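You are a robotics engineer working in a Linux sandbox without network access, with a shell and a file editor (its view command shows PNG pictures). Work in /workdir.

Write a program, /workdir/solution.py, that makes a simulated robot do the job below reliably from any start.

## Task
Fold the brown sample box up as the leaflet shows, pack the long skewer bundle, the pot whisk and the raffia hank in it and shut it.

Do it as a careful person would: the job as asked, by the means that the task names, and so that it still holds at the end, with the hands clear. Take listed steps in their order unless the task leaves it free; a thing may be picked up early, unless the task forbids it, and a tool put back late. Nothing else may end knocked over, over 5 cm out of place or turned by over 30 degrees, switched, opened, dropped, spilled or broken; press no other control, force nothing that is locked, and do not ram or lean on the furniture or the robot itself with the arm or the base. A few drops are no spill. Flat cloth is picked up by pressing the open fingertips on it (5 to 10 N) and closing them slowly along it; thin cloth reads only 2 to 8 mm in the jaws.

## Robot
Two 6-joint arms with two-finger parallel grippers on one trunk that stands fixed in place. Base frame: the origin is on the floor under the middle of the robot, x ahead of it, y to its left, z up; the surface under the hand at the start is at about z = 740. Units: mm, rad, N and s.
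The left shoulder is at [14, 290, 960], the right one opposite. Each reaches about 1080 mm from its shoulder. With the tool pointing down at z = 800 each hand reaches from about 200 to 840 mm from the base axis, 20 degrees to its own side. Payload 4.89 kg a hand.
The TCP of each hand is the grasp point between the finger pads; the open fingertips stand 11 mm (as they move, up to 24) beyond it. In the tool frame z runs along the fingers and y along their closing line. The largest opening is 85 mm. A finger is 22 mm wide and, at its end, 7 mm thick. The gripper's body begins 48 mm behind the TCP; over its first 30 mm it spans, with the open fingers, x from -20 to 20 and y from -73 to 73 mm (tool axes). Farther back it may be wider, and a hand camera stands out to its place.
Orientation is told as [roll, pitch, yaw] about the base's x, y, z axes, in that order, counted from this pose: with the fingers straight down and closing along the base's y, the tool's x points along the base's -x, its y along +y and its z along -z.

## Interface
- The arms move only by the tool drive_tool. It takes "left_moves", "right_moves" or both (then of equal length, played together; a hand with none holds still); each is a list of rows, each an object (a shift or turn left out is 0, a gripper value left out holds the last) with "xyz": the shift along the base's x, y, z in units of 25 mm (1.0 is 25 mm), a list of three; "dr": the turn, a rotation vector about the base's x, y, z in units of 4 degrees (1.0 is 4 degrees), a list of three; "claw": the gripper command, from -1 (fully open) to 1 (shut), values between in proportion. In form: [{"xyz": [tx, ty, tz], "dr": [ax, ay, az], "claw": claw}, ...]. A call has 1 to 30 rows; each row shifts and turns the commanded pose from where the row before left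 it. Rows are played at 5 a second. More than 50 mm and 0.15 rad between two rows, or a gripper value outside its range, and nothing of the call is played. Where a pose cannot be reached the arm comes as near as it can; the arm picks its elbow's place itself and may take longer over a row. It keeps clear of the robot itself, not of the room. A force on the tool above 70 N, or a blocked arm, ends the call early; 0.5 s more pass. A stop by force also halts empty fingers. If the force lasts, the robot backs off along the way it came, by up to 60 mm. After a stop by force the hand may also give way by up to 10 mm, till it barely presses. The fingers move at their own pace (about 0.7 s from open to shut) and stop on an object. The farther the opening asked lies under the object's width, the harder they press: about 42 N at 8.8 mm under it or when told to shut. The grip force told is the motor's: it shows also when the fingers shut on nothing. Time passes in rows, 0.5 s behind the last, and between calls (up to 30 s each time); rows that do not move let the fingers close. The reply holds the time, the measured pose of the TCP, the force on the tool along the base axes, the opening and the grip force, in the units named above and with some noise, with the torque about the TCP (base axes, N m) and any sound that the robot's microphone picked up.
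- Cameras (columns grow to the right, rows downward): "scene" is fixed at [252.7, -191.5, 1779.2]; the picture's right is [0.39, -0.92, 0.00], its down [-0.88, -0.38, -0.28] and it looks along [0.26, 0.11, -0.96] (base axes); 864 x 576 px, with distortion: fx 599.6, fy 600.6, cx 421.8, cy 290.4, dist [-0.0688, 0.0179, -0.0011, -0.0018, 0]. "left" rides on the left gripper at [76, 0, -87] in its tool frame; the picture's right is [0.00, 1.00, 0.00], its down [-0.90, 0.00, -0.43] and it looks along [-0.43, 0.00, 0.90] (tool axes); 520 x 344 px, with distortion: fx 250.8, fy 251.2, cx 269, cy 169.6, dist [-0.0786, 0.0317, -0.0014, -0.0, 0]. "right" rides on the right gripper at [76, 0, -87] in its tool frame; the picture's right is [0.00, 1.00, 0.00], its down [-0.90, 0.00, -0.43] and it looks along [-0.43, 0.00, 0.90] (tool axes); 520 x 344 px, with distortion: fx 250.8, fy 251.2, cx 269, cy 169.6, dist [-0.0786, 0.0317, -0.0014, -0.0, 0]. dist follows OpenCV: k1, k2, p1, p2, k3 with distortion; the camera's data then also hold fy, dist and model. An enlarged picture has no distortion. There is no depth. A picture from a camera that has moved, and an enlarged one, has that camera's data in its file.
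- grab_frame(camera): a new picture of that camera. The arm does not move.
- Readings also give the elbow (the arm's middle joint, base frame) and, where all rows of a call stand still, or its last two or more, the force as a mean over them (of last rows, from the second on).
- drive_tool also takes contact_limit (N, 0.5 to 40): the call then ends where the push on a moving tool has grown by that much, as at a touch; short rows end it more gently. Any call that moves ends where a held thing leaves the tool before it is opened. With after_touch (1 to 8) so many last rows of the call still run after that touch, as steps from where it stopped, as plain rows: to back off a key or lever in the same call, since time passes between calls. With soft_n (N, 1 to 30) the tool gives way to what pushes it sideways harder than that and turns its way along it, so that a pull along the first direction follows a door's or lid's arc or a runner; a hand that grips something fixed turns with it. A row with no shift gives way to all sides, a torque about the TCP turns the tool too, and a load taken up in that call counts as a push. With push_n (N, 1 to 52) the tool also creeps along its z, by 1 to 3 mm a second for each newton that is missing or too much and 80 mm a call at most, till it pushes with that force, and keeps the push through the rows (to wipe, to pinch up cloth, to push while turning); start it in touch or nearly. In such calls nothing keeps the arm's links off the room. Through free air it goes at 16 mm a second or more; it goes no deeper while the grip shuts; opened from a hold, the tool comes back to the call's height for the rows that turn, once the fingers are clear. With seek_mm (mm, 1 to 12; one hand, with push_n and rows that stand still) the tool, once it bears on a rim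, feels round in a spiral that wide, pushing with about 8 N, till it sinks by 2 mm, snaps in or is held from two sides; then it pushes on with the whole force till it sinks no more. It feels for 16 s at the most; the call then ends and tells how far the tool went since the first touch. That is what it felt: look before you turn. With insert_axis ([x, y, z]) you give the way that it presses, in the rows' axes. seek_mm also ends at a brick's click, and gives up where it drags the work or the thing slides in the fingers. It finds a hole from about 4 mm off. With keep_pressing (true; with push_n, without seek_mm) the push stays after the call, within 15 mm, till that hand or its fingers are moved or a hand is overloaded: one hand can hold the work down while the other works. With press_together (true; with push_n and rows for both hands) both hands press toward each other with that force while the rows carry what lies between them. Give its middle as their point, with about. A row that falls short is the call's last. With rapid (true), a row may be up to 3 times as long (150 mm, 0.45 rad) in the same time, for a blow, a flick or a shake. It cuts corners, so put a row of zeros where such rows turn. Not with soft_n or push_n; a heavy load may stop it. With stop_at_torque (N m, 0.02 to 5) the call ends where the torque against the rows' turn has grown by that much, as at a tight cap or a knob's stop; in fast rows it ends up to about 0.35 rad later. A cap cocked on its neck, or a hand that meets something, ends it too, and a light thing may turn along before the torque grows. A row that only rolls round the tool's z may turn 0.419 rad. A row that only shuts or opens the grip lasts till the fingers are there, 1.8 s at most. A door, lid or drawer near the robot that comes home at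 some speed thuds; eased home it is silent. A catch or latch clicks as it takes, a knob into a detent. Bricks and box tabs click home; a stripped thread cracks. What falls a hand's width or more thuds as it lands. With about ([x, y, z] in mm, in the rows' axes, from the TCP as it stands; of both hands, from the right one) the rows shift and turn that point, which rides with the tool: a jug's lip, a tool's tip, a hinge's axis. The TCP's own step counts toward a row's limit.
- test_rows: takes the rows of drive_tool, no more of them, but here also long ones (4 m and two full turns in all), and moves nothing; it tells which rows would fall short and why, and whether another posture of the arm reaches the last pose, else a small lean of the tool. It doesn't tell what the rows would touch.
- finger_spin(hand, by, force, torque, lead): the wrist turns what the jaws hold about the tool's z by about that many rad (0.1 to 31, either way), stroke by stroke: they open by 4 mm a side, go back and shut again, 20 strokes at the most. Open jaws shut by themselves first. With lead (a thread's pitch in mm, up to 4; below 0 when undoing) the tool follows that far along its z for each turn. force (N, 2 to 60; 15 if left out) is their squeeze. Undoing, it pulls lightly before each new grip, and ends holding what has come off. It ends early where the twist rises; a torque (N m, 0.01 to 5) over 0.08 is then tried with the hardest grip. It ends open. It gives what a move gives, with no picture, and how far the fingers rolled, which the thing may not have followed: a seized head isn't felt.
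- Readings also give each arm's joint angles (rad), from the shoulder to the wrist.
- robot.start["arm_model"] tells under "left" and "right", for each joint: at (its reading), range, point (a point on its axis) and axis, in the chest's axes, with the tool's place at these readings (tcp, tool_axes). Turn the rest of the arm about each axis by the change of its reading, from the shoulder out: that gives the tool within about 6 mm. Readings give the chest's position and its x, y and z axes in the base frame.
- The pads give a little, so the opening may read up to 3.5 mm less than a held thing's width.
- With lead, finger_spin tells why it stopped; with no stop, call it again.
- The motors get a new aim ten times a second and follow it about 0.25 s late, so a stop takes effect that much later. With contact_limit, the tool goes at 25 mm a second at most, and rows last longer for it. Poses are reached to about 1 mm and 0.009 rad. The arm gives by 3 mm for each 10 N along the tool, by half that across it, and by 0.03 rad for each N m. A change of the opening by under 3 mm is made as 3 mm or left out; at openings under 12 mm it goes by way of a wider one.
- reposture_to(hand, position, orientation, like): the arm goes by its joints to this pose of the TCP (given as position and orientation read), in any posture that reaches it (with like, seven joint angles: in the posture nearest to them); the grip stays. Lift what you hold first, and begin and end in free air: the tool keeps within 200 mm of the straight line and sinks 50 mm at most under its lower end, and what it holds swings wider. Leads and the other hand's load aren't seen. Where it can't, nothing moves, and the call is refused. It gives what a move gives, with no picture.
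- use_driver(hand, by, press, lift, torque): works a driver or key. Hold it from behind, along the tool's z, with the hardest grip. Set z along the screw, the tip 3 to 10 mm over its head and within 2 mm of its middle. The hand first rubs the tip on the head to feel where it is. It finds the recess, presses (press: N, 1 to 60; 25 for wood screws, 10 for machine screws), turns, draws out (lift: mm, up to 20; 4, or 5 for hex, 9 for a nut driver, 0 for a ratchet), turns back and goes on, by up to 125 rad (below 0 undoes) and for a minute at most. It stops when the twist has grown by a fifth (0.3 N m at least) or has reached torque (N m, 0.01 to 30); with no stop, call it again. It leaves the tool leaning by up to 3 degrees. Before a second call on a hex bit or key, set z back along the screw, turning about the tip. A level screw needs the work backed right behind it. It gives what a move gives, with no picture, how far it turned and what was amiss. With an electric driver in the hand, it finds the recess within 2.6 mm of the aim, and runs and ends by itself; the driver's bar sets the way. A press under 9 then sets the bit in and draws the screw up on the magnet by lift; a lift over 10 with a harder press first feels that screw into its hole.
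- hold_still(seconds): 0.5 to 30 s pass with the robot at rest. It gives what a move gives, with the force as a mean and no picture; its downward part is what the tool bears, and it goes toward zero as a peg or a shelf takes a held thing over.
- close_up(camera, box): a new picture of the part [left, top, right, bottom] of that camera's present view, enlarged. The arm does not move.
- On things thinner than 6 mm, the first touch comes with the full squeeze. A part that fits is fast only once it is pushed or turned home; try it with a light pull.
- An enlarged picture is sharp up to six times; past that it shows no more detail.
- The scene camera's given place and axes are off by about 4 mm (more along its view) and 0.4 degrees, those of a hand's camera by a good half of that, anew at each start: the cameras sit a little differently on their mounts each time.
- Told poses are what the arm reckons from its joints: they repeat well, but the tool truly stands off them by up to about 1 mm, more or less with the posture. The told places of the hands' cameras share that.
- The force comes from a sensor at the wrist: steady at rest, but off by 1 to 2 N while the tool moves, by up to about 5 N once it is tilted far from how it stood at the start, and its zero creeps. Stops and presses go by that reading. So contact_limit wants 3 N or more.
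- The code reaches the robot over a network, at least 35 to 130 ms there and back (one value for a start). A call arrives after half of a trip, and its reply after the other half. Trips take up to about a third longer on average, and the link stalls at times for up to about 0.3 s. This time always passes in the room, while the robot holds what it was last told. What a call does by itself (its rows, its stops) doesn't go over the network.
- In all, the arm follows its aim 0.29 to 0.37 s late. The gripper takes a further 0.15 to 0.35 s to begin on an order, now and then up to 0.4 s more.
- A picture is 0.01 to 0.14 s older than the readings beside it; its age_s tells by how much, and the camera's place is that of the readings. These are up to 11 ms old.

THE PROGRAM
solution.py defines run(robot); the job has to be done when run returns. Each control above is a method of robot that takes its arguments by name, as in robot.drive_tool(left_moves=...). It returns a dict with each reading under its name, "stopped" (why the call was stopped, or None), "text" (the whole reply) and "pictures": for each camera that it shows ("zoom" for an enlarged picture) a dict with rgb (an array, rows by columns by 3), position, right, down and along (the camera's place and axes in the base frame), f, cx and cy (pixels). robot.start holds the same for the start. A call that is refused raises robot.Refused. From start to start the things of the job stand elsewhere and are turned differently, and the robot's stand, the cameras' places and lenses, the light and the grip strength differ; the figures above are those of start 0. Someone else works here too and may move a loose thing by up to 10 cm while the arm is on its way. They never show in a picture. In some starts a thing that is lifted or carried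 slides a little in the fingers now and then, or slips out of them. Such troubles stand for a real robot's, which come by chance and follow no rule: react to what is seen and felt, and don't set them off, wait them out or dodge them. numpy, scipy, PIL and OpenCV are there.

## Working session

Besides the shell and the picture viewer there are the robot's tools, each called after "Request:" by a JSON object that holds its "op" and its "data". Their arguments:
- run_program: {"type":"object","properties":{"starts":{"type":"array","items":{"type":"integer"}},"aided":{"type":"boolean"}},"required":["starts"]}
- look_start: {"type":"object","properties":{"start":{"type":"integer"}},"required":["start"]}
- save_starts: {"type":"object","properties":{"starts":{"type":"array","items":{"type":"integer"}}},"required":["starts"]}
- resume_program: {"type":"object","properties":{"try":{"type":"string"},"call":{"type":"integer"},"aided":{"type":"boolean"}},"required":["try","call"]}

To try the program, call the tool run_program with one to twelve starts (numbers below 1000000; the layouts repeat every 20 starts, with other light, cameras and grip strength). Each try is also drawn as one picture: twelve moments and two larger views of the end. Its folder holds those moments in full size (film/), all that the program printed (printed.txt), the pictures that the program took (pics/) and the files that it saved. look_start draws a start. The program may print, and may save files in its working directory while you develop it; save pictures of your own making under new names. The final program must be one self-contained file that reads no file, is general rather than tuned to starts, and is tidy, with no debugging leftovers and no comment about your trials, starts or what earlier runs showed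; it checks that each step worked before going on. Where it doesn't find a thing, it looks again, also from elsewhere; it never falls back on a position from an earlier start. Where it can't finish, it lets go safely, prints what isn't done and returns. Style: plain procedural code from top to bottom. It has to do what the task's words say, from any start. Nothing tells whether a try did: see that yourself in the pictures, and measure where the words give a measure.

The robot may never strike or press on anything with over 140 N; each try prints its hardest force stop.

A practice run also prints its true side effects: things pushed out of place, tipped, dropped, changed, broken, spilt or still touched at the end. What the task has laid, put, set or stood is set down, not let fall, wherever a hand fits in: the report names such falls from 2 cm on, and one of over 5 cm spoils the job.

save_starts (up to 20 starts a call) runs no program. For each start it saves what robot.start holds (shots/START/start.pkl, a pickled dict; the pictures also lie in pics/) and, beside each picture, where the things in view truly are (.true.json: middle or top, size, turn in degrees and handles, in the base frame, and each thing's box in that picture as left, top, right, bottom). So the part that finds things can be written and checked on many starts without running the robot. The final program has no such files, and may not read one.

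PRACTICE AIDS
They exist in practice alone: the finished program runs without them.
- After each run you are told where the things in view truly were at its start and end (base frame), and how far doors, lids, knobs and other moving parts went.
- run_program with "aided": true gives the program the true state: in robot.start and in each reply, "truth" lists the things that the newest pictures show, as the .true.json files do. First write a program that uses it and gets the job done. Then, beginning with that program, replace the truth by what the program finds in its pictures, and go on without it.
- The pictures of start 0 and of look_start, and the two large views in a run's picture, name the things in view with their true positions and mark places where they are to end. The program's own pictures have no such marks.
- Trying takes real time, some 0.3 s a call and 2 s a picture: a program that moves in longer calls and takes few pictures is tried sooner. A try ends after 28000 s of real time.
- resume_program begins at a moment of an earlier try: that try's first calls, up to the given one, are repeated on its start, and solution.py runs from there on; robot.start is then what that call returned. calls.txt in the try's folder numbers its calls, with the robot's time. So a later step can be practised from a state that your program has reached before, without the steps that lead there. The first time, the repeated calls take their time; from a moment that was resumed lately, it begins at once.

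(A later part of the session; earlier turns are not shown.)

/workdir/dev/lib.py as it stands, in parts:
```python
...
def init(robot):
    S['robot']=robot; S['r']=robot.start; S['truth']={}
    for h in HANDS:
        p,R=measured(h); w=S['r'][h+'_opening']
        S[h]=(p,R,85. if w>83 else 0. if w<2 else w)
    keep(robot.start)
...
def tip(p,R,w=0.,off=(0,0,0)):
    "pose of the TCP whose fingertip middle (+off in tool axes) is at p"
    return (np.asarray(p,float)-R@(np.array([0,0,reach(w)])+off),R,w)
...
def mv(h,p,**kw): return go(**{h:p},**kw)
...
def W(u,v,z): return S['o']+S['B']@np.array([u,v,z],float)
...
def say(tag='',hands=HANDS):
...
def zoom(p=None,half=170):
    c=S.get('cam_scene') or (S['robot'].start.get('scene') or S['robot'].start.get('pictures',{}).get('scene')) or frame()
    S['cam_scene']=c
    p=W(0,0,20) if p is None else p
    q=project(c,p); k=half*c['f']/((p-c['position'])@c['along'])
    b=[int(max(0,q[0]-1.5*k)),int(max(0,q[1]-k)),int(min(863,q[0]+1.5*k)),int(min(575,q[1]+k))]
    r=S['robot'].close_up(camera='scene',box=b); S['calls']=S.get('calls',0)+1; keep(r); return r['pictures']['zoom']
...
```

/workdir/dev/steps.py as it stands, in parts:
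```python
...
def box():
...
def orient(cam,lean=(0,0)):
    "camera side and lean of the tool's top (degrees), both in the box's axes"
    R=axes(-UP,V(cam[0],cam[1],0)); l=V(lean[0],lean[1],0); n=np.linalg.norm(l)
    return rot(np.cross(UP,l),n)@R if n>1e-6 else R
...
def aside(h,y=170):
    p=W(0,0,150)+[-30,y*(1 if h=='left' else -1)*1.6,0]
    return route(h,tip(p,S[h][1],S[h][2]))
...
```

View /workdir/v/m.png

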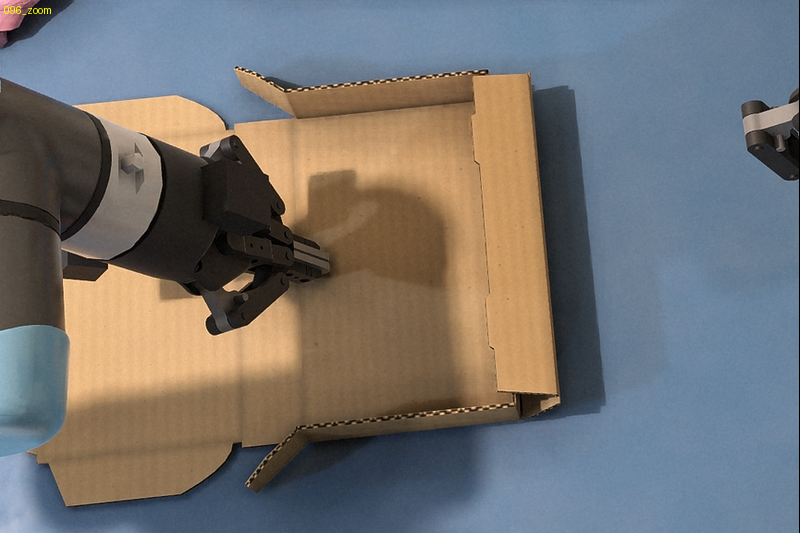

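```bash
cd /workdir; echo ------; cat dev/lib.py; echo ------; cat dev/steps.py; echo -----; cat solution.py
```

```text
------
import numpy as np, math, cv2
from scipy.spatial.transform import Rotation as Rot
HANDS=('left','right')
R0=np.diag([-1.,1.,-1.])
S={}
D=np.radians
def unit(v):
    v=np.asarray(v,float); return v/np.linalg.norm(v)
def rot(axis,deg): return Rot.from_rotvec(unit(axis)*D(deg)).as_matrix()
def measured(h):
    r=S['r']; return np.array(r[h+'_position']),Rot.from_euler('xyz',r[h+'_orientation']).as_matrix()@R0
def init(robot):
    S['robot']=robot; S['r']=robot.start; S['truth']={}
    for h in HANDS:
        p,R=measured(h); w=S['r'][h+'_opening']
        S[h]=(p,R,85. if w>83 else 0. if w<2 else w)
    keep(robot.start)
def keep(r):
    for t in r.get('truth') or []:
        S['truth'][t['name'].replace('brown sample box ','')]=dict(t,t=r.get('t',S['r'].get('t')))
def reach(w):
    return math.sqrt(57.5**2-(w/2-5.5)**2)-33.0
def tip(p,R,w=0.,off=(0,0,0)):
    "pose of the TCP whose fingertip middle (+off in tool axes) is at p"
    return (np.asarray(p,float)-R@(np.array([0,0,reach(w)])+off),R,w)
def tipnow(h,cmd=False):
    p,R=S[h][:2] if cmd else measured(h)
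    return p+R[:,2]*reach(S[h][2])
def axes(z,x):
    z=unit(z); x=np.asarray(x,float); x=unit(x-z*(x@z)); return np.column_stack([x,np.cross(z,x),z])
def rows_for(paths,step,turn):
    rows={h:[] for h in paths}; ends={h:[] for h in paths}
    n=max(len(v) for v in paths.values()); cur={h:S[h] for h in paths}
    for i in range(n):
        seg={}
        for h,v in paths.items():
            g=v[min(i,len(v)-1)]
            seg[h]=(g[0]-cur[h][0],Rot.from_matrix(g[1]@cur[h][1].T).as_rotvec(),g)
        k=max(1,max(math.ceil(max(np.linalg.norm(d)/step,np.linalg.norm(a)/turn)-1e-6) for d,a,_ in seg.values()))
        for h,(d,a,g) in seg.items():
            for j in range(1,k+1):
                w=cur[h][2]+(g[2]-cur[h][2])*j/k
                rows[h].append({'xyz':(d/k/25).tolist(),'dr':(np.degrees(a)/k/4).tolist(),'claw':float(np.clip(1-2*w/85,-1,1))})
                ends[h].append((cur[h][0]+d*j/k,Rot.from_rotvec(a*j/k).as_matrix()@cur[h][1],w))
            cur[h]=g
    return rows,ends
def go(left=None,right=None,step=40.,turn=0.14,**kw):
    paths={h:(v if isinstance(v,list) else [v]) for h,v in (('left',left),('right',right)) if v is not None}
    rows,ends=rows_for(paths,step,turn)
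    n=len(next(iter(rows.values()))); check(ends)
    for a in range(0,n,30):
        r=S['robot'].drive_tool(**{h+'_moves':v[a:a+30] for h,v in rows.items()},**kw)
        S['r']=r; keep(r); S['calls']=S.get('calls',0)+1
        for h in paths:
            S[h]=ends[h][min(a+30,n)-1]
        if r['stopped']:
            for h in HANDS: S[h]=(*measured(h),S[h][2])
            if 'as much as was asked' not in r['stopped']: print('  STOP:',r['stopped'][:110])
            if 'left the tool' in r['stopped']:
                k=a+int(r['stopped'].split('row ')[1].split()[0])-1
                return go(**{h:e[k:] for h,e in ends.items()},step=step*1.01,turn=turn*1.01,**kw)
            return r
    return r
def mv(h,p,**kw): return go(**{h:p},**kw)
def shift(h,d,w=None,**kw):
    p,R,w0=S[h]; return mv(h,(p+np.asarray(d,float),R,w0 if w is None else w),**kw)
def test(left=None,right=None):
    paths={h:(v if isinstance(v,list) else [v]) for h,v in (('left',left),('right',right)) if v is not None}
    rows,_=rows_for(paths,2000,3.)
    return S['robot'].test_rows(**{h+'_moves':v for h,v in rows.items()})['text']
def box():
    b=S['truth']['brown sample box']
    a=D(b['yaw']); 
    ax=[]
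    for n,sg in (('front wall',-1),('back wall',1)):
        t=S['truth'].get(n)
        if t and t['t']==b['t']: a=math.atan2(sg*t['axis'][1],sg*t['axis'][0])
    S['o']=np.array([b['centre'][0],b['centre'][1],740.]); S['B']=rot((0,0,1),np.degrees(a))
def W(u,v,z): return S['o']+S['B']@np.array([u,v,z],float)
def V(u,v,z): return S['B']@np.array([u,v,z],float)
def toB(p): return S['B'].T@(p-S['o'])
SHORT={'left side':'LS','right side':'RS','left front ear':'LFE','right front ear':'RFE','left back ear':'LBE','right back ear':'RBE','front wall':'FW','wall top':'WT','inner wall':'IW','back wall':'BW','lid':'LID','left lid wing':'LW','right lid wing':'RW','lid flap':'FL'}
def say(tag='',hands=HANDS):
    r=S['r']; T=S['truth']; s=f"[{S.get('calls',0)}] {tag}: "
    for h in hands:
        e=np.round(measured(h)[0]-S[h][0],1)
        f=lambda v,n=1:','.join(f'{x:.{n}f}' for x in v)
        s+=f"{h[0].upper()}({f(toB(tipnow(h)))}) F({f(S['B'].T@r[h+'_contact_force'])}) w{r[h+'_opening']:.0f} "+(f"e({f(e,0)}) " if np.abs(e).max()>3 else '')
    b=T.get('brown sample box')
    if b: s+=f"|{b['centre'][0]:.0f},{b['centre'][1]:.0f},{b['yaw']:.0f}{'' if b['t']==r['t'] else '?'}{' tilt%d'%b['tilt'] if b['tilt'] else ''} "
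    s+=' '.join(f"{k}={T[n]['now']:.0f}" for n,k in SHORT.items() if n in T and T[n]['t']==r['t'] and abs(T[n]['now'])>0.5)
    for l in r['text'].split('\n'):
        if not l.startswith(('t:','left_','right_','chest','left joints','right joints','stopped in','stops so far')): s+=' // '+l
    print(s)
def project(c,P):
    d=np.asarray(P,float)-c['position']
    z=d@c['along']; x=d@c['right']/z; y=d@c['down']/z
    if 'dist' in c:
        k1,k2,p1,p2,k3=c['dist']; r2=x*x+y*y
        g=1+k1*r2+k2*r2*r2+k3*r2**3
        x,y=x*g+2*p1*x*y+p2*(r2+2*x*x), y*g+p1*(r2+2*y*y)+2*p2*x*y
    return np.stack([c['f']*x+c['cx'],c.get('fy',c['f'])*y+c['cy']],-1)
def frame(cam='scene'):
    r=S['robot'].grab_frame(camera=cam); S['calls']=S.get('calls',0)+1; keep(r); S['cam_'+cam]=r['pictures'][cam]; return r['pictures'][cam]
def zoom(p=None,half=170):
    c=S.get('cam_scene') or (S['robot'].start.get('scene') or S['robot'].start.get('pictures',{}).get('scene')) or frame()
    S['cam_scene']=c
    p=W(0,0,20) if p is None else p
    q=project(c,p); k=half*c['f']/((p-c['position'])@c['along'])
    b=[int(max(0,q[0]-1.5*k)),int(max(0,q[1]-k)),int(min(863,q[0]+1.5*k)),int(min(575,q[1]+k))]
    r=S['robot'].close_up(camera='scene',box=b); S['calls']=S.get('calls',0)+1; keep(r); return r['pictures']['zoom']
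np.set_printoptions(suppress=True,precision=2,linewidth=200)
exec(open('/workdir/dev/clear.py').read())
------
UP=np.array([0,0,1.])
T=3.0
def box():
    Tr=S['truth']; b=Tr['brown sample box']; a=D(b['yaw'])
    piv={'front wall':(0,-69),'back wall':(0,69),'left side':(-111.5,0),'right side':(111.5,0)}
    A=[(0,0)];P=[b['centre'][:2]]
    for n,q in piv.items():
        if n in Tr and Tr[n]['t']==b['t']: A.append(q);P.append(Tr[n]['pivot'][:2])
    A=np.array(A,float);P=np.array(P,float)
    if len(A)>2:
        a0=A-A.mean(0);p0=P-P.mean(0); a=(a+math.atan2((a0[:,0]*p0[:,1]-a0[:,1]*p0[:,0]).sum(),(a0*p0).sum()))/2
    S['B']=rot(UP,np.degrees(a)); S['o']=np.r_[P.mean(0)-S['B'][:2,:2]@A.mean(0),740.]
def orient(cam,lean=(0,0)):
    "camera side and lean of the tool's top (degrees), both in the box's axes"
    R=axes(-UP,V(cam[0],cam[1],0)); l=V(lean[0],lean[1],0); n=np.linalg.norm(l)
    return rot(np.cross(UP,l),n)@R if n>1e-6 else R
def yaw_of(R):
    z=R[:,2]; ax=np.cross(z,-UP); n=np.linalg.norm(ax)
    F=rot(ax,np.degrees(math.atan2(n,-z[2])))@R if n>1e-6 else R
    return math.degrees(math.atan2(-F[1,0],-F[0,0]))
def route(h,goal,height=90):
    "over the box at a safe height"
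    p,R,w=S[h]; q,Q,w2=goal; z=740+height+24
    a=np.r_[p[:2],max(p[2],z)]; b=np.r_[q[:2],max(q[2],z)]
    path=[(a,R,w)]
    if abs(yaw_of(R)-yaw_of(Q))>120: path.append(((a+b)/2,rot(UP,(yaw_of(R)+yaw_of(Q))/2)@R0,w2))
    else: path.append(((a+b)/2,Rot.from_rotvec(Rot.from_matrix(Q@R.T).as_rotvec()/2).as_matrix()@R,w2))
    return path+[(b,Q,w2)]
def lowest(R,w,p):
    "pose whose fingertips' lowest corner is at p's height, the tips' middle over p"
    drop=10.5*abs(R[2,0])+(w/2+6)*abs(R[2,1])
    return tip(p+UP*drop,R,w)
def force(h): return np.array(S['r'][h+'_contact_force'])

def hold(h,f):
    r=S['robot'].drive_tool(**{h+'_moves':[{}]*8},push_n=f,insert_axis=[0,0,-1],keep_pressing=True)
    S['r']=r; keep(r); S['calls']=S.get('calls',0)+1; S[h]=(*measured(h),S[h][2])
    if r['stopped']: print('  STOP',r['stopped'])
def press(h,u,v,R,w=0,f=36,z=T):
    g=lowest(R,w,W(u,v,z+6))
    mv(h,route(h,g)+[g]); mv(h,lowest(R,w,W(u,v,z)),step=3); hold(h,f)
def unpress(h):
    shift(h,UP*24,step=6); S[h]=(*measured(h),S[h][2])
def wait(t):
    S['r']=S['robot'].hold_still(seconds=t); keep(S['r']); S['calls']=S.get('calls',0)+1
def aside(h,y=170):
    p=W(0,0,150)+[-30,y*(1 if h=='left' else -1)*1.6,0]
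    return route(h,tip(p,S[h][1],S[h][2]))
def toe(c,d,cam,tilt=5):
    d=np.array(d,float); R=orient(cam,-d*tilt); dw=V(*d,0); side=-np.sign(R[:,1]@dw)
    return lambda s,z,w=70: tip(W(*c,0)+dw*s+UP*z,R,w,(0,side*w/2,0))
def prise(h,P,L,dep=11,lift=45,H=20):
    g=P(-L-7,8); mv(h,route(h,g)+[g]); f0=force(h); d=unit(P(1,0)[0]-P(0,0)[0])
    mv(h,[P(-L-6,-1.5),P(-L+dep,-1.5)],step=3); say('push',[h])
    dep+=np.clip((H+(force(h)-f0)@d)/1.8,-4,4)
    def edge(a,push): return P(-L*math.cos(D(a))+push,-1.5+L*math.sin(D(a)))
    mv(h,[edge(a,dep) for a in np.linspace(0,lift,6)],step=3); say('lifted',[h])
    mv(h,[edge(lift-8,2),edge(lift/2,-5),P(-L-7,6)],step=6); say('rest',[h])
def lift_flat(h,P,L,dep=8):
    prise(h,P,L)
    def edge(a,push,low=0): return P(-L*math.cos(D(a))+push,max(1,-1.5+L*math.sin(D(a))-low))
    mv(h,[P(-L-3,1),P(-L+dep,1)]+[edge(a,dep,4.5) for a in np.linspace(12,45,5)]+[edge(60,6,6),edge(75,6,6)],step=4); say('75',[h])
def fold_on(h,P,L,top,over=3,dwell=25,rest=70,w2=30,r=None):
    r=r or L-8.5
    def face(a,push=0,w=w2): return P(-r*math.cos(D(a))-(1.5-push)*math.sin(D(a)),1.5+r*math.sin(D(a))-(1.5-push)*math.cos(D(a)),w)
    arc=list(np.linspace(90,top,int((top-90)/15)+2))
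    mv(h,[face(80,3)]+[face(a,3+(over-3)*np.clip((a-top+30)/30,0,1)) for a in arc]+[face(top,over)]*dwell,step=5); say('folded',[h])
    mv(h,[face(a) for a in arc[::-1]]+[face(rest,-3),P(-L*math.cos(D(rest))-6,L+15,w2)],step=12); say('free',[h])
def fold_ear(h,su,sv,cam,zt=13,pinch=7):
    "the inner finger sweeps the ear round, then the jaws pinch it to the wall"
    R=orient(cam); side=np.sign(R[:,1]@V(-su,0,0))
    def P(i,b,w=50,z=zt): return tip(W(su*(111.5-i),sv*(65.8-b),z),R,w,(0,side*w/2,0))
    g=P(-42,4); mv(h,route(h,g)+[g])
    mv(h,[P(-34,-16),P(-20,-30),P(-6,-33),P(10,-30),P(22,-20,40),P(26,-8,33),P(26,0,31)],step=7); say('swept',[h])
    mv(h,[P(25,10,27),P(20,22,22),P(12,26,14),P(pinch-1.5,26,pinch)],step=3); say('pinched',[h])
    mv(h,[P(14,26,16),P(22,20,24),P(26,8,28),P(26,-8,31),P(26,-18,34)],step=5); say('let go',[h]); mv(h,P(26,-18,34,55),step=10); say('free',[h])
def roll_front(h,u=0):
    def A(v,z,lean,w): return tip(W(u,v,z),orient((-1,0),(0,-lean)),w,(0,-w/2,0))
    prise(h,toe((u,-107.2),(0,1),(-1,0)),43.3,lift=55)
    if S['truth']['wall top']['now']<10: raise SystemExit
    P=toe((u,-69),(0,1),(-1,0))
    mv(h,[A(-164,14,44,70),A(-162,6,44,70)],step=20)
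    arc=lambda a,lean,w: A(-69-68*math.cos(D(a)),1.5+68*math.sin(D(a)),lean,w)
    mv(h,[A(-145,6,44,70),arc(10,44,70),arc(25,44,70)],step=5); say('under',[h])
    mv(h,[arc(40,40,70),arc(55,32,60),arc(70,24,50),arc(85,14,40),arc(100,5,30)],step=7); say('upright',[h])
    def over(a,r=31): return P(1.5+r*math.sin(D(a))-1.5*math.cos(D(a)),39.7+r*math.cos(D(a))+1.5*math.sin(D(a)),30)
    pass
    for a in (40,65,90,105,120):
        mv(h,over(a),step=5); say(f'over{a}',[h])
    wait(3)
    mv(h,[over(90),over(60,33),over(30,40),P(-25,95,30)],step=10); say('set',[h])
    mv(h,[A(-115,80,40,64),A(-108,24,40,64)],step=20); say('before',[h])
    mv(h,[A(-85,24,40,64),A(-70,27,40,64)],step=6); say('FW up',[h])
    for z,lean,w in ((27,32,42),(24,18,36),(18,8,28),(14,0,18),(14,0,13),(14,0,8),(14,0,0)):
        mv(h,[A(-70.5,z,lean,w)]*3,step=3); say(f'z{z} w{w}',[h])
    mv(h,[A(-78,14,0,24)],step=3); mv(h,A(-78,60,0,24),step=10); say('free',[h])
-----
exec(open('/workdir/dev/lib.py').read()); exec(open('/workdir/dev/steps.py').read())
def run(robot):
    init(robot); box(); roll_front('right')
    mv('right',aside('right')); say('end'); zoom()
```

```bash
cd /workdir; cat dev/clear.py; echo -----; cat dev/sheet.py; echo ----; cat dev/cam.py; ls runs | tail -5; ls runs/029_start20; tail -60 runs/029_start20/printed.txt
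```

```text
def _boxes(w):
    t=reach(w); B=[]
    def add(n,c,h,a=0.):
        B.append((n,np.array(c,float),np.array(h,float),rot((1,0,0),a) if a else np.eye(3)))
    def link(n,a,b,hx,th):
        d=np.subtract(b,a); add(n,(0,(a[0]+b[0])/2,(a[1]+b[1])/2),(hx,np.linalg.norm(d)/2+th,th),math.degrees(math.atan2(d[1],d[0])))
    for s in (-1,1):
        add('pad',(0,s*(w/2+3),t-18.75),(11,3,18.75))
        add('back',(0,s*(w/2+9),t-25),(9,3,18.5))
        link('foll',(s*(w/2+7),t-45),(s*(w/2+23),t-50),13.5,6)
        link('coup',(s*(w/2+23),t-50),(s*(56+6*min(w,60)/60),-63-22*w/85),16,6)
        link('inner',(s*(w/2+7),t-45),(s*13,-78),19,5)
    add('palm',(0,0,-60),(14,26,12)); add('palm',(0,0,-85),(19,62 if w>30 else 45,12))
    add('cam',(78,0,-96),(18,13,19)); add('cam',(50,0,-112),(14,6,9)); add('box',(-41,0,-98),(12,18,22))
    return B
_CY=[('body',-142,-92,37.5),('wrist',-190,-142,40),('wrist',-300,-190,46)]
def _points(w):
    P=[];N=[]
    for n,c,h,R in _boxes(w):
        g=np.stack(np.meshgrid(*[np.linspace(-x,x,max(2,int(2*x/9)+2)) for x in h]),-1).reshape(-1,3)
        g=g[(np.abs(np.abs(g)-h)<1e-6).sum(1)>=1]; P.append(g@R.T+c); N+=[n]*len(g)
    for n,a,b,r in _CY:
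        z,t=np.meshgrid(np.linspace(a,b,int((b-a)/15)+2),np.arange(16)*np.pi/8); P.append(np.c_[r*np.cos(t).ravel(),r*np.sin(t).ravel(),z.ravel()]); N+=[n]*z.size
    return np.vstack(P),np.array(N)
_C={}
def _model(w):
    k=int(round(w/3))
    if k not in _C: _C[k]=(_boxes(min(85,k*3.)),*_points(min(85,k*3.)))
    return _C[k]
def _sdf(Q,boxes):
    best=(1e9,'',0)
    for n,c,h,R in boxes:
        q=np.abs((Q-c)@R)-h; d=np.linalg.norm(np.maximum(q,0),axis=1)+np.minimum(q.max(1),0); i=d.argmin()
        if d[i]<best[0]: best=(d[i],n,i)
    return best
def gap(a,b):
    if np.linalg.norm(a[0]-b[0])>450: return (200,'')
    out=[]
    for x,y in ((a,b),(b,a)):
        _,P,N=_model(x[2]); Q=(P@x[1].T+x[0]-y[0])@y[1]
        d,n,i=_sdf(Q,_model(y[2])[0]); out.append((d,(N[i]+'/'+n) if x is a else n+'/'+N[i]))
        for n,z0,z1,r in _CY:
            q=np.c_[np.hypot(Q[:,0],Q[:,1])-r,np.abs(Q[:,2]-(z0+z1)/2)-(z1-z0)/2]; d=np.linalg.norm(np.maximum(q,0),axis=1)+np.minimum(q.max(1),0); i=d.argmin()
            out.append((d[i],(N[i]+'/'+n) if x is a else n+'/'+N[i]))
    return min(out)
def floor_gap(a):
    _,P,N=_model(a[2]); z=(P@a[1].T+a[0])[:,2]-740; z[(N=='pad')|(N=='back')]=99; i=z.argmin(); return z[i],N[i]
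def check(ends):
    n=len(next(iter(ends.values()))); g=(1e9,''); f=(1e9,'')
    for i in list(range(0,n,2))+[n-1]:
        st={h:(ends[h][i] if h in ends else ((measured(h)[0],)+tuple(S[h][1:]))) for h in HANDS}
        g=min(g,gap(st['left'],st['right']))
        for h in ends: f=min(f,floor_gap(st[h]))
    if g[0]<12: print(f'  hands gap {g[0]:.0f} {g[1]}')
    if f[0]<0: print(f'  floor gap {f[0]:.0f} {f[1]}')
    if g[0]<0: raise SystemExit('hands would collide')
-----
import sys,glob,os
from PIL import Image, ImageDraw
d=sys.argv[1] if len(sys.argv)>1 and sys.argv[1]!='-' else sorted(glob.glob('/workdir/runs/*'))[-1]
if not os.path.exists(d): d=sorted(glob.glob('/workdir/runs/'+d+'*'))[0]
fs=[f for f in sorted(glob.glob(d+'/pics/*.png')) if not os.path.basename(f).startswith('000')]
sel=sys.argv[2] if len(sys.argv)>2 else ':'
if ':' in sel: fs=fs[slice(*[int(x) if x else None for x in sel.split(':')])]
else: fs=[f for f in fs if int(os.path.basename(f).split('_')[0]) in map(int,sel.split(','))]
if not fs: Image.new("RGB",(8,8)).save("/workdir/v/m.png"); sys.exit("no pictures")
nc=int(sys.argv[3]) if len(sys.argv)>3 else (2 if len(fs)<=4 else 3)
w=int(sys.argv[4]) if len(sys.argv)>4 else 1320//nc; h=w*2//3
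im=Image.new('RGB',(w*nc,h*((len(fs)+nc-1)//nc)))
for i,f in enumerate(fs):
    p=Image.open(f).convert('RGB'); k=min(w/p.width,h/p.height); p=p.resize((int(p.width*k),int(p.height*k)),Image.LANCZOS)
    ImageDraw.Draw(p).text((4,4),os.path.basename(f)[:-4],fill=(255,255,0)); im.paste(p,((i%nc)*w,(i//nc)*h))
im.save('/workdir/v/m.png'); print(d,len(fs))
----
import numpy as np, json, cv2
from PIL import Image
def load(p):
    c=json.load(open(p.replace('.png','.json')))
    c={k:(np.array(v,float) if isinstance(v,list) else v) for k,v in c.items()}
    c['rgb']=np.array(Image.open(p).convert('RGB'))
    return c
def project(c,P):
    d=np.asarray(P,float)-c['position']
    z=d@c['along']; x=d@c['right']/z; y=d@c['down']/z
    if 'dist' in c:
        k1,k2,p1,p2,k3=c['dist']; r2=x*x+y*y
        g=1+k1*r2+k2*r2*r2+k3*r2**3
        x,y=x*g+2*p1*x*y+p2*(r2+2*x*x), y*g+p1*(r2+2*y*y)+2*p2*x*y
    return np.stack([c['f']*x+c['cx'],c.get('fy',c['f'])*y+c['cy']],-1)
def rect(c,o,yaw,u0,u1,v0,v1,z,s):
    u,v=np.meshgrid(np.arange(u0,u1,1/s),np.arange(v1,v0,-1/s))
    ca,sa=np.cos(yaw),np.sin(yaw)
    P=np.stack([o[0]+u*ca-v*sa,o[1]+u*sa+v*ca,np.full_like(u,z)],-1)
    q=project(c,P).astype(np.float32)
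    return cv2.remap(c['rgb'],q[...,0],q[...,1],cv2.INTER_CUBIC)
026_start20
026_start5
027_start20
028_start20
029_start20
calls.txt
film
film.png
pics
printed.txt
solution.py
[2] push: R(-0.0,-111.6,1.6) F(-0.9,-21.0,4.7) w74 e(0,-7,0) |539,145,2 LS=86 RS=85 LFE=90 RFE=91 LBE=-40 RBE=-39
[3] lifted: R(0.5,-89.3,39.2) F(-0.9,-10.1,7.2) w72 |539,146,2 LS=86 RS=85 LFE=90 RFE=91 LBE=-40 RBE=-39 WT=48 IW=15
[4] rest: R(-0.2,-121.6,9.0) F(-0.5,0.3,0.3) w71 |539,146,2 LS=86 RS=85 LFE=90 RFE=91 LBE=-40 RBE=-39 FW=1 WT=21
[6] under: R(-0.4,-105.2,53.5) F(-0.8,-1.4,0.1) w71 |539,146,2 tilt2 LS=86 RS=85 LFE=90 RFE=91 LBE=-40 RBE=-39 FW=7 WT=28 IW=3 BW=2
[7] upright: R(-0.5,-42.1,70.0) F(-1.1,-3.0,1.3) w30 |539,146,2 LS=86 RS=86 LFE=90 RFE=91 LBE=-40 RBE=-39 FW=81 WT=34 IW=6 BW=1
[8] over40: R(0.2,-33.2,67.1) F(-0.8,-1.8,4.0) w30 |539,146,2 LS=86 RS=86 LFE=90 RFE=91 LBE=-40 RBE=-39 FW=89 WT=35 IW=6 BW=1
[9] over65: R(0.5,-25.0,58.0) F(1.0,-2.8,6.6) w30 |539,146,2 LS=86 RS=86 LFE=90 RFE=92 LBE=-40 RBE=-39 FW=91 WT=49 IW=10 BW=1
[10] over90: R(0.4,-20.5,45.3) F(1.0,-0.8,7.0) w30 |539,146,2 LS=88 RS=87 LFE=90 RFE=93 LBE=-40 RBE=-39 FW=91 WT=74 IW=11 BW=1
[11] over105: R(0.1,-20.7,37.9) F(1.3,-0.2,7.3) w30 e(-0,1,3) |539,146,2 LS=89 RS=89 LFE=90 RFE=93 LBE=-40 RBE=-39 FW=91 WT=89 IW=11 BW=1
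[12] over120: R(0.2,-23.3,31.7) F(-1.0,-1.7,11.6) w30 e(-0,2,5) |539,146,2 LS=90 RS=90 LFE=90 RFE=93 LBE=-40 RBE=-39 FW=91 WT=98 IW=13 BW=1
[14] set: R(-0.3,-78.3,95.6) F(-0.3,-0.2,0.5) w30 |539,146,2 LS=88 RS=87 LFE=89 RFE=89 LBE=-40 RBE=-39 FW=52 WT=55 IW=1 BW=1
[15] before: R(-1.2,-82.6,44.4) F(-1.2,-0.2,2.0) w64 |539,146,2 LS=88 RS=87 LFE=89 RFE=89 LBE=-40 RBE=-39 FW=52 WT=55 IW=1 BW=1
[16] FW up: R(-0.9,-46.2,47.4) F(-1.9,-4.6,1.8) w65 |539,146,2 LS=88 RS=87 LFE=89 RFE=89 LBE=-40 RBE=-39 FW=82 WT=55 IW=1 BW=1
[17] z27 w42: R(-1.0,-54.2,38.4) F(-1.0,-4.6,1.3) w47 |540,146,2 LS=88 RS=87 LFE=90 RFE=91 LBE=-40 RBE=-39 FW=75 WT=77 IW=4 BW=1
[18] z24 w36: R(-0.9,-55.3,31.0) F(-0.8,-6.6,4.3) w44 |540,146,2 LS=88 RS=87 LFE=90 RFE=91 LBE=-40 RBE=-39 FW=72 WT=93 IW=8 BW=1
[19] z18 w28: R(-1.1,-55.4,26.9) F(-3.3,-0.8,16.2) w44 e(-1,1,7) |540,146,2 LS=90 RS=90 LFE=91 RFE=92 LBE=-40 RBE=-39 FW=74 WT=94 IW=14 BW=1
[20] z14 w18: R(-0.8,-57.4,14.4) F(0.3,9.7,1.2) w30 e(-1,4,0) |540,146,2 LS=90 RS=90 LFE=89 RFE=89 LBE=-40 RBE=-39 FW=84 WT=22 IW=116 BW=1
  STOP: stopped in row 3 (right hand): the held thing left the tool; the commanded pose is now the measured one
[22] z14 w13: R(-0.3,-63.4,13.4) F(-1.1,3.1,-1.7) w13 |539,145,1 tilt1 LS=90 RS=90 LFE=90 RFE=90 LBE=-40 RBE=-39 FW=90 WT=60 IW=112 BW=2
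[23] z14 w8: R(-0.1,-65.4,13.2) F(-0.1,4.8,0.3) w9 |539,145,1 LS=90 RS=90 LFE=90 RFE=90 LBE=-40 RBE=-39 FW=90 WT=65 IW=115 BW=1
[24] z14 w0: R(-0.6,-66.0,13.0) F(1.9,14.8,0.1) w9 e(-1,4,-1) |539,144,1 LS=90 RS=90 LFE=90 RFE=90 LBE=-40 RBE=-39 FW=90 WT=66 IW=114 BW=1
[26] free: R(0.5,-66.8,60.2) F(-0.0,-0.4,-0.1) w24 |539,144,1 LS=88 RS=87 LFE=89 RFE=88 LBE=-40 RBE=-39 FW=52 WT=46 IW=65
[27] end: L(2.3,54.6,6.7) F(-1.3,-1.8,34.6) w0 R(-38.5,-271.7,150.0) F(0.7,0.6,0.1) w24 |539,144,1 LS=88 RS=87 LFE=89 RFE=88 LBE=-40 RBE=-39 FW=52 WT=46 IW=65
```

```bash
cd /workdir; tail -32 runs/029_start20/calls.txt | cut -c1-160
cat > solution.py <<'EOF'
exec(open('/workdir/dev/lib.py').read()); exec(open('/workdir/dev/steps.py').read())
def run(robot):
    init(robot); box(); h='right'
    def A(v,z,lean,w): return tip(W(0,v,z),orient((-1,0),(0,-lean)),w,(0,-w/2,0))
    say('start')
    for z,w in ((14,11),(11,11),(8,11),(5,11),(14,11),(14,0),(9,0),(5,0)):
        mv(h,[A(-70.5,z,0,w)]*3,step=3); say(f'z{z} w{w}',[h])
    mv(h,[A(-78,14,0,24)],step=3); mv(h,A(-78,60,0,24),step=10); say('free',[h])
    mv('right',aside('right')); say('end'); zoom()
EOF
```

```text
39 114.3 s drive_tool
40 117.7 s drive_tool
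41 119.4 s drive_tool
42 123.5 s drive_tool
43 126.2 s drive_tool
44 130.2 s drive_tool
45 133.0 s drive_tool
46 135.0 s drive_tool
47 138.0 s drive_tool
48 141.9 s drive_tool
49 143.0 s drive_tool
50 144.3 s drive_tool
51 145.7 s drive_tool
52 146.8 s drive_tool
53 147.9 s drive_tool
54 151.5 s hold_still
55 154.5 s drive_tool
56 156.8 s drive_tool
57 159.0 s drive_tool
58 160.8 s drive_tool
59 163.2 s drive_tool
60 164.9 s drive_tool
61 167.1 s drive_tool
62 168.7 s drive_tool
63 169.6 s drive_tool
64 170.9 s drive_tool
65 172.4 s drive_tool
66 174.2 s drive_tool
67 175.9 s drive_tool
68 178.1 s drive_tool
69 178.2 s grab_frame
70 178.3 s close_up
```

Request:
{"op": "resume_program", "data": {"try": "029_start20", "call": 65, "aided": true}}

```text
start 20: the program ran to its end; ended at 191 s after 13 calls; force stops 0; side effects: sample box is still touched; picture: runs/030_start20/film.png
truly, at the start (base frame, mm): brown sample box middle [534.0, 144.0, 741.0], turned 2.0 degrees; long skewer bundle middle [497.0, -311.0, 755.0], turned 41.0 degrees; brown sample box inside top [534.0, 145.0, 743.0], turned 2.0 degrees; pot whisk middle [459.0, -264.0, 753.0], turned 41.0 degrees; raffia hank middle [419.0, -220.0, 753.0], turned 41.0 degrees; brown sample box right side middle [664.0, 148.0, 741.0], turned to 0.0 degrees (shut 90.0, open 0.0); brown sample box right back ear middle [661.0, 236.0, 741.0], turned to 0.0 degrees (shut 90.0, open 0.0); brown sample box back wall middle [531.0, 232.0, 741.0], turned to -0.0 degrees (shut 90.0, open 0.0); brown sample box right front ear middle [667.0, 59.0, 741.0], turned to 0.0 degrees (shut 90.0, open 0.0); leaflet middle [829.0, 49.0, 873.0], turned -92.0 degrees; brown sample box front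 wall middle [537.0, 55.0, 741.0], turned to -0.0 degrees (shut 90.0, open 0.0); brown sample box right lid wing middle [649.0, 321.0, 741.0], turned to 0.0 degrees (shut 90.0, open 0.0); brown sample box wall top middle [538.0, 33.0, 741.0], turned to -0.0 degrees (shut 90.0, open 0.0); brown sample box lid middle [528.0, 315.0, 741.0], turned to 0.0 degrees (shut 90.0, open 0.0); brown sample box inner wall middle [538.0, 11.0, 741.0], turned to 0.0 degrees (shut 90.0, open 0.0); brown sample box left side middle [403.0, 139.0, 741.0], turned to 0.0 degrees (shut 90.0, open 0.0)
truly, at the end (base frame, mm): brown sample box middle [539.0, 141.0, 741.0], turned 1.0 degrees; long skewer bundle middle [497.0, -311.0, 755.0], turned 41.0 degrees; brown sample box inside top [539.0, 142.0, 743.0], turned 1.0 degrees; pot whisk middle [459.0, -264.0, 753.0], turned 41.0 degrees; raffia hank middle [419.0, -220.0, 753.0], turned 41.0 degrees; brown sample box back wall middle [538.0, 229.0, 742.0], turned to 0.3 degrees (shut 90.0, open 0.0); brown sample box lid middle [536.0, 312.0, 742.0], turned to -0.3 degrees (shut 90.0, open 0.0); brown sample box right back ear middle [664.0, 225.0, 759.0], turned to -38.8 degrees (shut 90.0, open 0.0); brown sample box left back ear middle [412.0, 221.0, 760.0], turned to -40.2 degrees (shut 90.0, open 0.0); brown sample box right side middle [651.0, 142.0, 761.0], turned to 86.9 degrees (shut 90.0, open 0.0); brown sample box left side middle [427.0, 139.0, 761.0], turned to 88.1 degrees (shut 90.0, open 0.0); brown sample box inner wall middle [540.0, 67.0, 783.0], turned to 65.4 degrees (shut 90.0, open 0.0); brown sample box front wall middle [540.0, 60.0, 757.0], turned to 52.1 degrees (shut 90.0, open 0.0); brown sample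 box wall top middle [540.0, 49.0, 775.0], turned to 46.1 degrees (shut 90.0, open 0.0); brown sample box right front ear middle [629.0, 76.0, 762.0], turned to 88.0 degrees (shut 90.0, open 0.0); brown sample box left front ear middle [451.0, 73.0, 761.0], turned to 88.5 degrees (shut 90.0, open 0.0)
truly, parts that move: brown sample box right side turns from 90 (shut) to 0 (open) degrees: 0 at the start, 0 to 90.5 on the way, 86.9 at the end; brown sample box right back ear turns from 90 (shut) to 0 (open) degrees: 0 at the start, -38.8 to 0 on the way, -38.8 at the end; brown sample box back wall turns from 90 (shut) to 0 (open) degrees: -0 at the start, -0 to 2.4 on the way, 0.3 at the end; brown sample box right front ear turns from 90 (shut) to 0 (open) degrees: 0 at the start, 0 to 93.4 on the way, 88 at the end; brown sample box front wall turns from 90 (shut) to 0 (open) degrees: -0 at the start, -0 to 90.8 on the way, 52.1 at the end; brown sample box right lid wing turns from 90 (shut) to 0 (open) degrees: 0 at the start, 0 to 0 on the way, 0 at the end; brown sample box wall top turns from 90 (shut) to 0 (open) degrees: -0 at the start, -0 to 98.2 on the way, 46.1 at the end; brown sample box lid turns from 90 (shut) to 0 (open) degrees: 0 at the start, -0.3 to 0 on the way, -0.3 at the end
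[0] start: L(0.9,55.1,6.7) F(-1.6,-2.2,35.7) w0 R(-0.4,-65.9,12.8) F(1.7,14.9,0.1) w9 |539,144,1 LS=90 RS=90 LFE=90 RFE=90 LBE=-40 RBE=-39 FW=90 WT=66 IW=114 BW=1
[1] z14 w11: R(-0.3,-67.4,14.2) F(-0.8,6.3,-2.7) w12 |539,144,1 tilt1 LS=90 RS=90 LFE=90 RFE=90 LBE=-40 RBE=-39 FW=90 WT=66 IW=114 BW=1
[2] z11 w11: R(-0.0,-67.6,12.2) F(-2.0,5.7,-1.0) w12 |539,144,1 LS=90 RS=90 LFE=90 RFE=90 LBE=-40 RBE=-39 FW=90 WT=66 IW=114 BW=1
[3] z8 w11: R(0.5,-67.6,11.5) F(-0.0,5.2,3.4) w12 e(1,-3,4) |539,144,1 LS=90 RS=90 LFE=90 RFE=90 LBE=-40 RBE=-39 FW=90 WT=68 IW=112 BW=1
[4] z5 w11: R(0.8,-67.7,8.7) F(-0.1,5.3,3.7) w12 e(1,-3,4) |539,144,1 LS=90 RS=90 LFE=90 RFE=90 LBE=-40 RBE=-39 FW=90 WT=68 IW=112 BW=1
[5] z14 w11: R(0.6,-67.0,13.7) F(1.0,9.5,-4.4) w12 |539,144,1 tilt2 LS=90 RS=90 LFE=90 RFE=90 LBE=-40 RBE=-39 FW=90 WT=68 IW=110 BW=2
[6] z14 w0: R(-0.2,-69.2,12.2) F(0.8,22.9,-3.0) w10 |539,141,1 tilt2 LS=90 RS=90 LFE=90 RFE=90 LBE=-40 RBE=-39 FW=90 WT=68 IW=112 BW=2
[7] z9 w0: R(-0.2,-69.6,9.2) F(0.5,16.1,0.9) w9 |539,140,1 LS=90 RS=90 LFE=90 RFE=90 LBE=-40 RBE=-39 FW=90 WT=69 IW=111 BW=1
[8] z5 w0: R(-0.2,-69.7,9.0) F(-3.3,14.4,4.8) w9 e(-0,1,4) |539,140,1 LS=90 RS=90 LFE=90 RFE=90 LBE=-40 RBE=-39 FW=90 WT=69 IW=111 BW=1
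[10] free: R(1.0,-71.0,61.2) F(0.2,-0.5,-0.4) w24 e(1,-5,1) |539,141,1 LS=88 RS=87 LFE=88 RFE=88 LBE=-40 RBE=-39 FW=52 WT=46 IW=65
[11] end: L(1.1,52.3,6.7) F(-1.2,-8.8,35.0) w0 R(-34.4,-276.7,151.0) F(0.7,0.5,0.5) w24 e(1,-5,1) |539,141,1 LS=88 RS=87 LFE=88 RFE=88 LBE=-40 RBE=-39 FW=52 WT=46 IW=65
```

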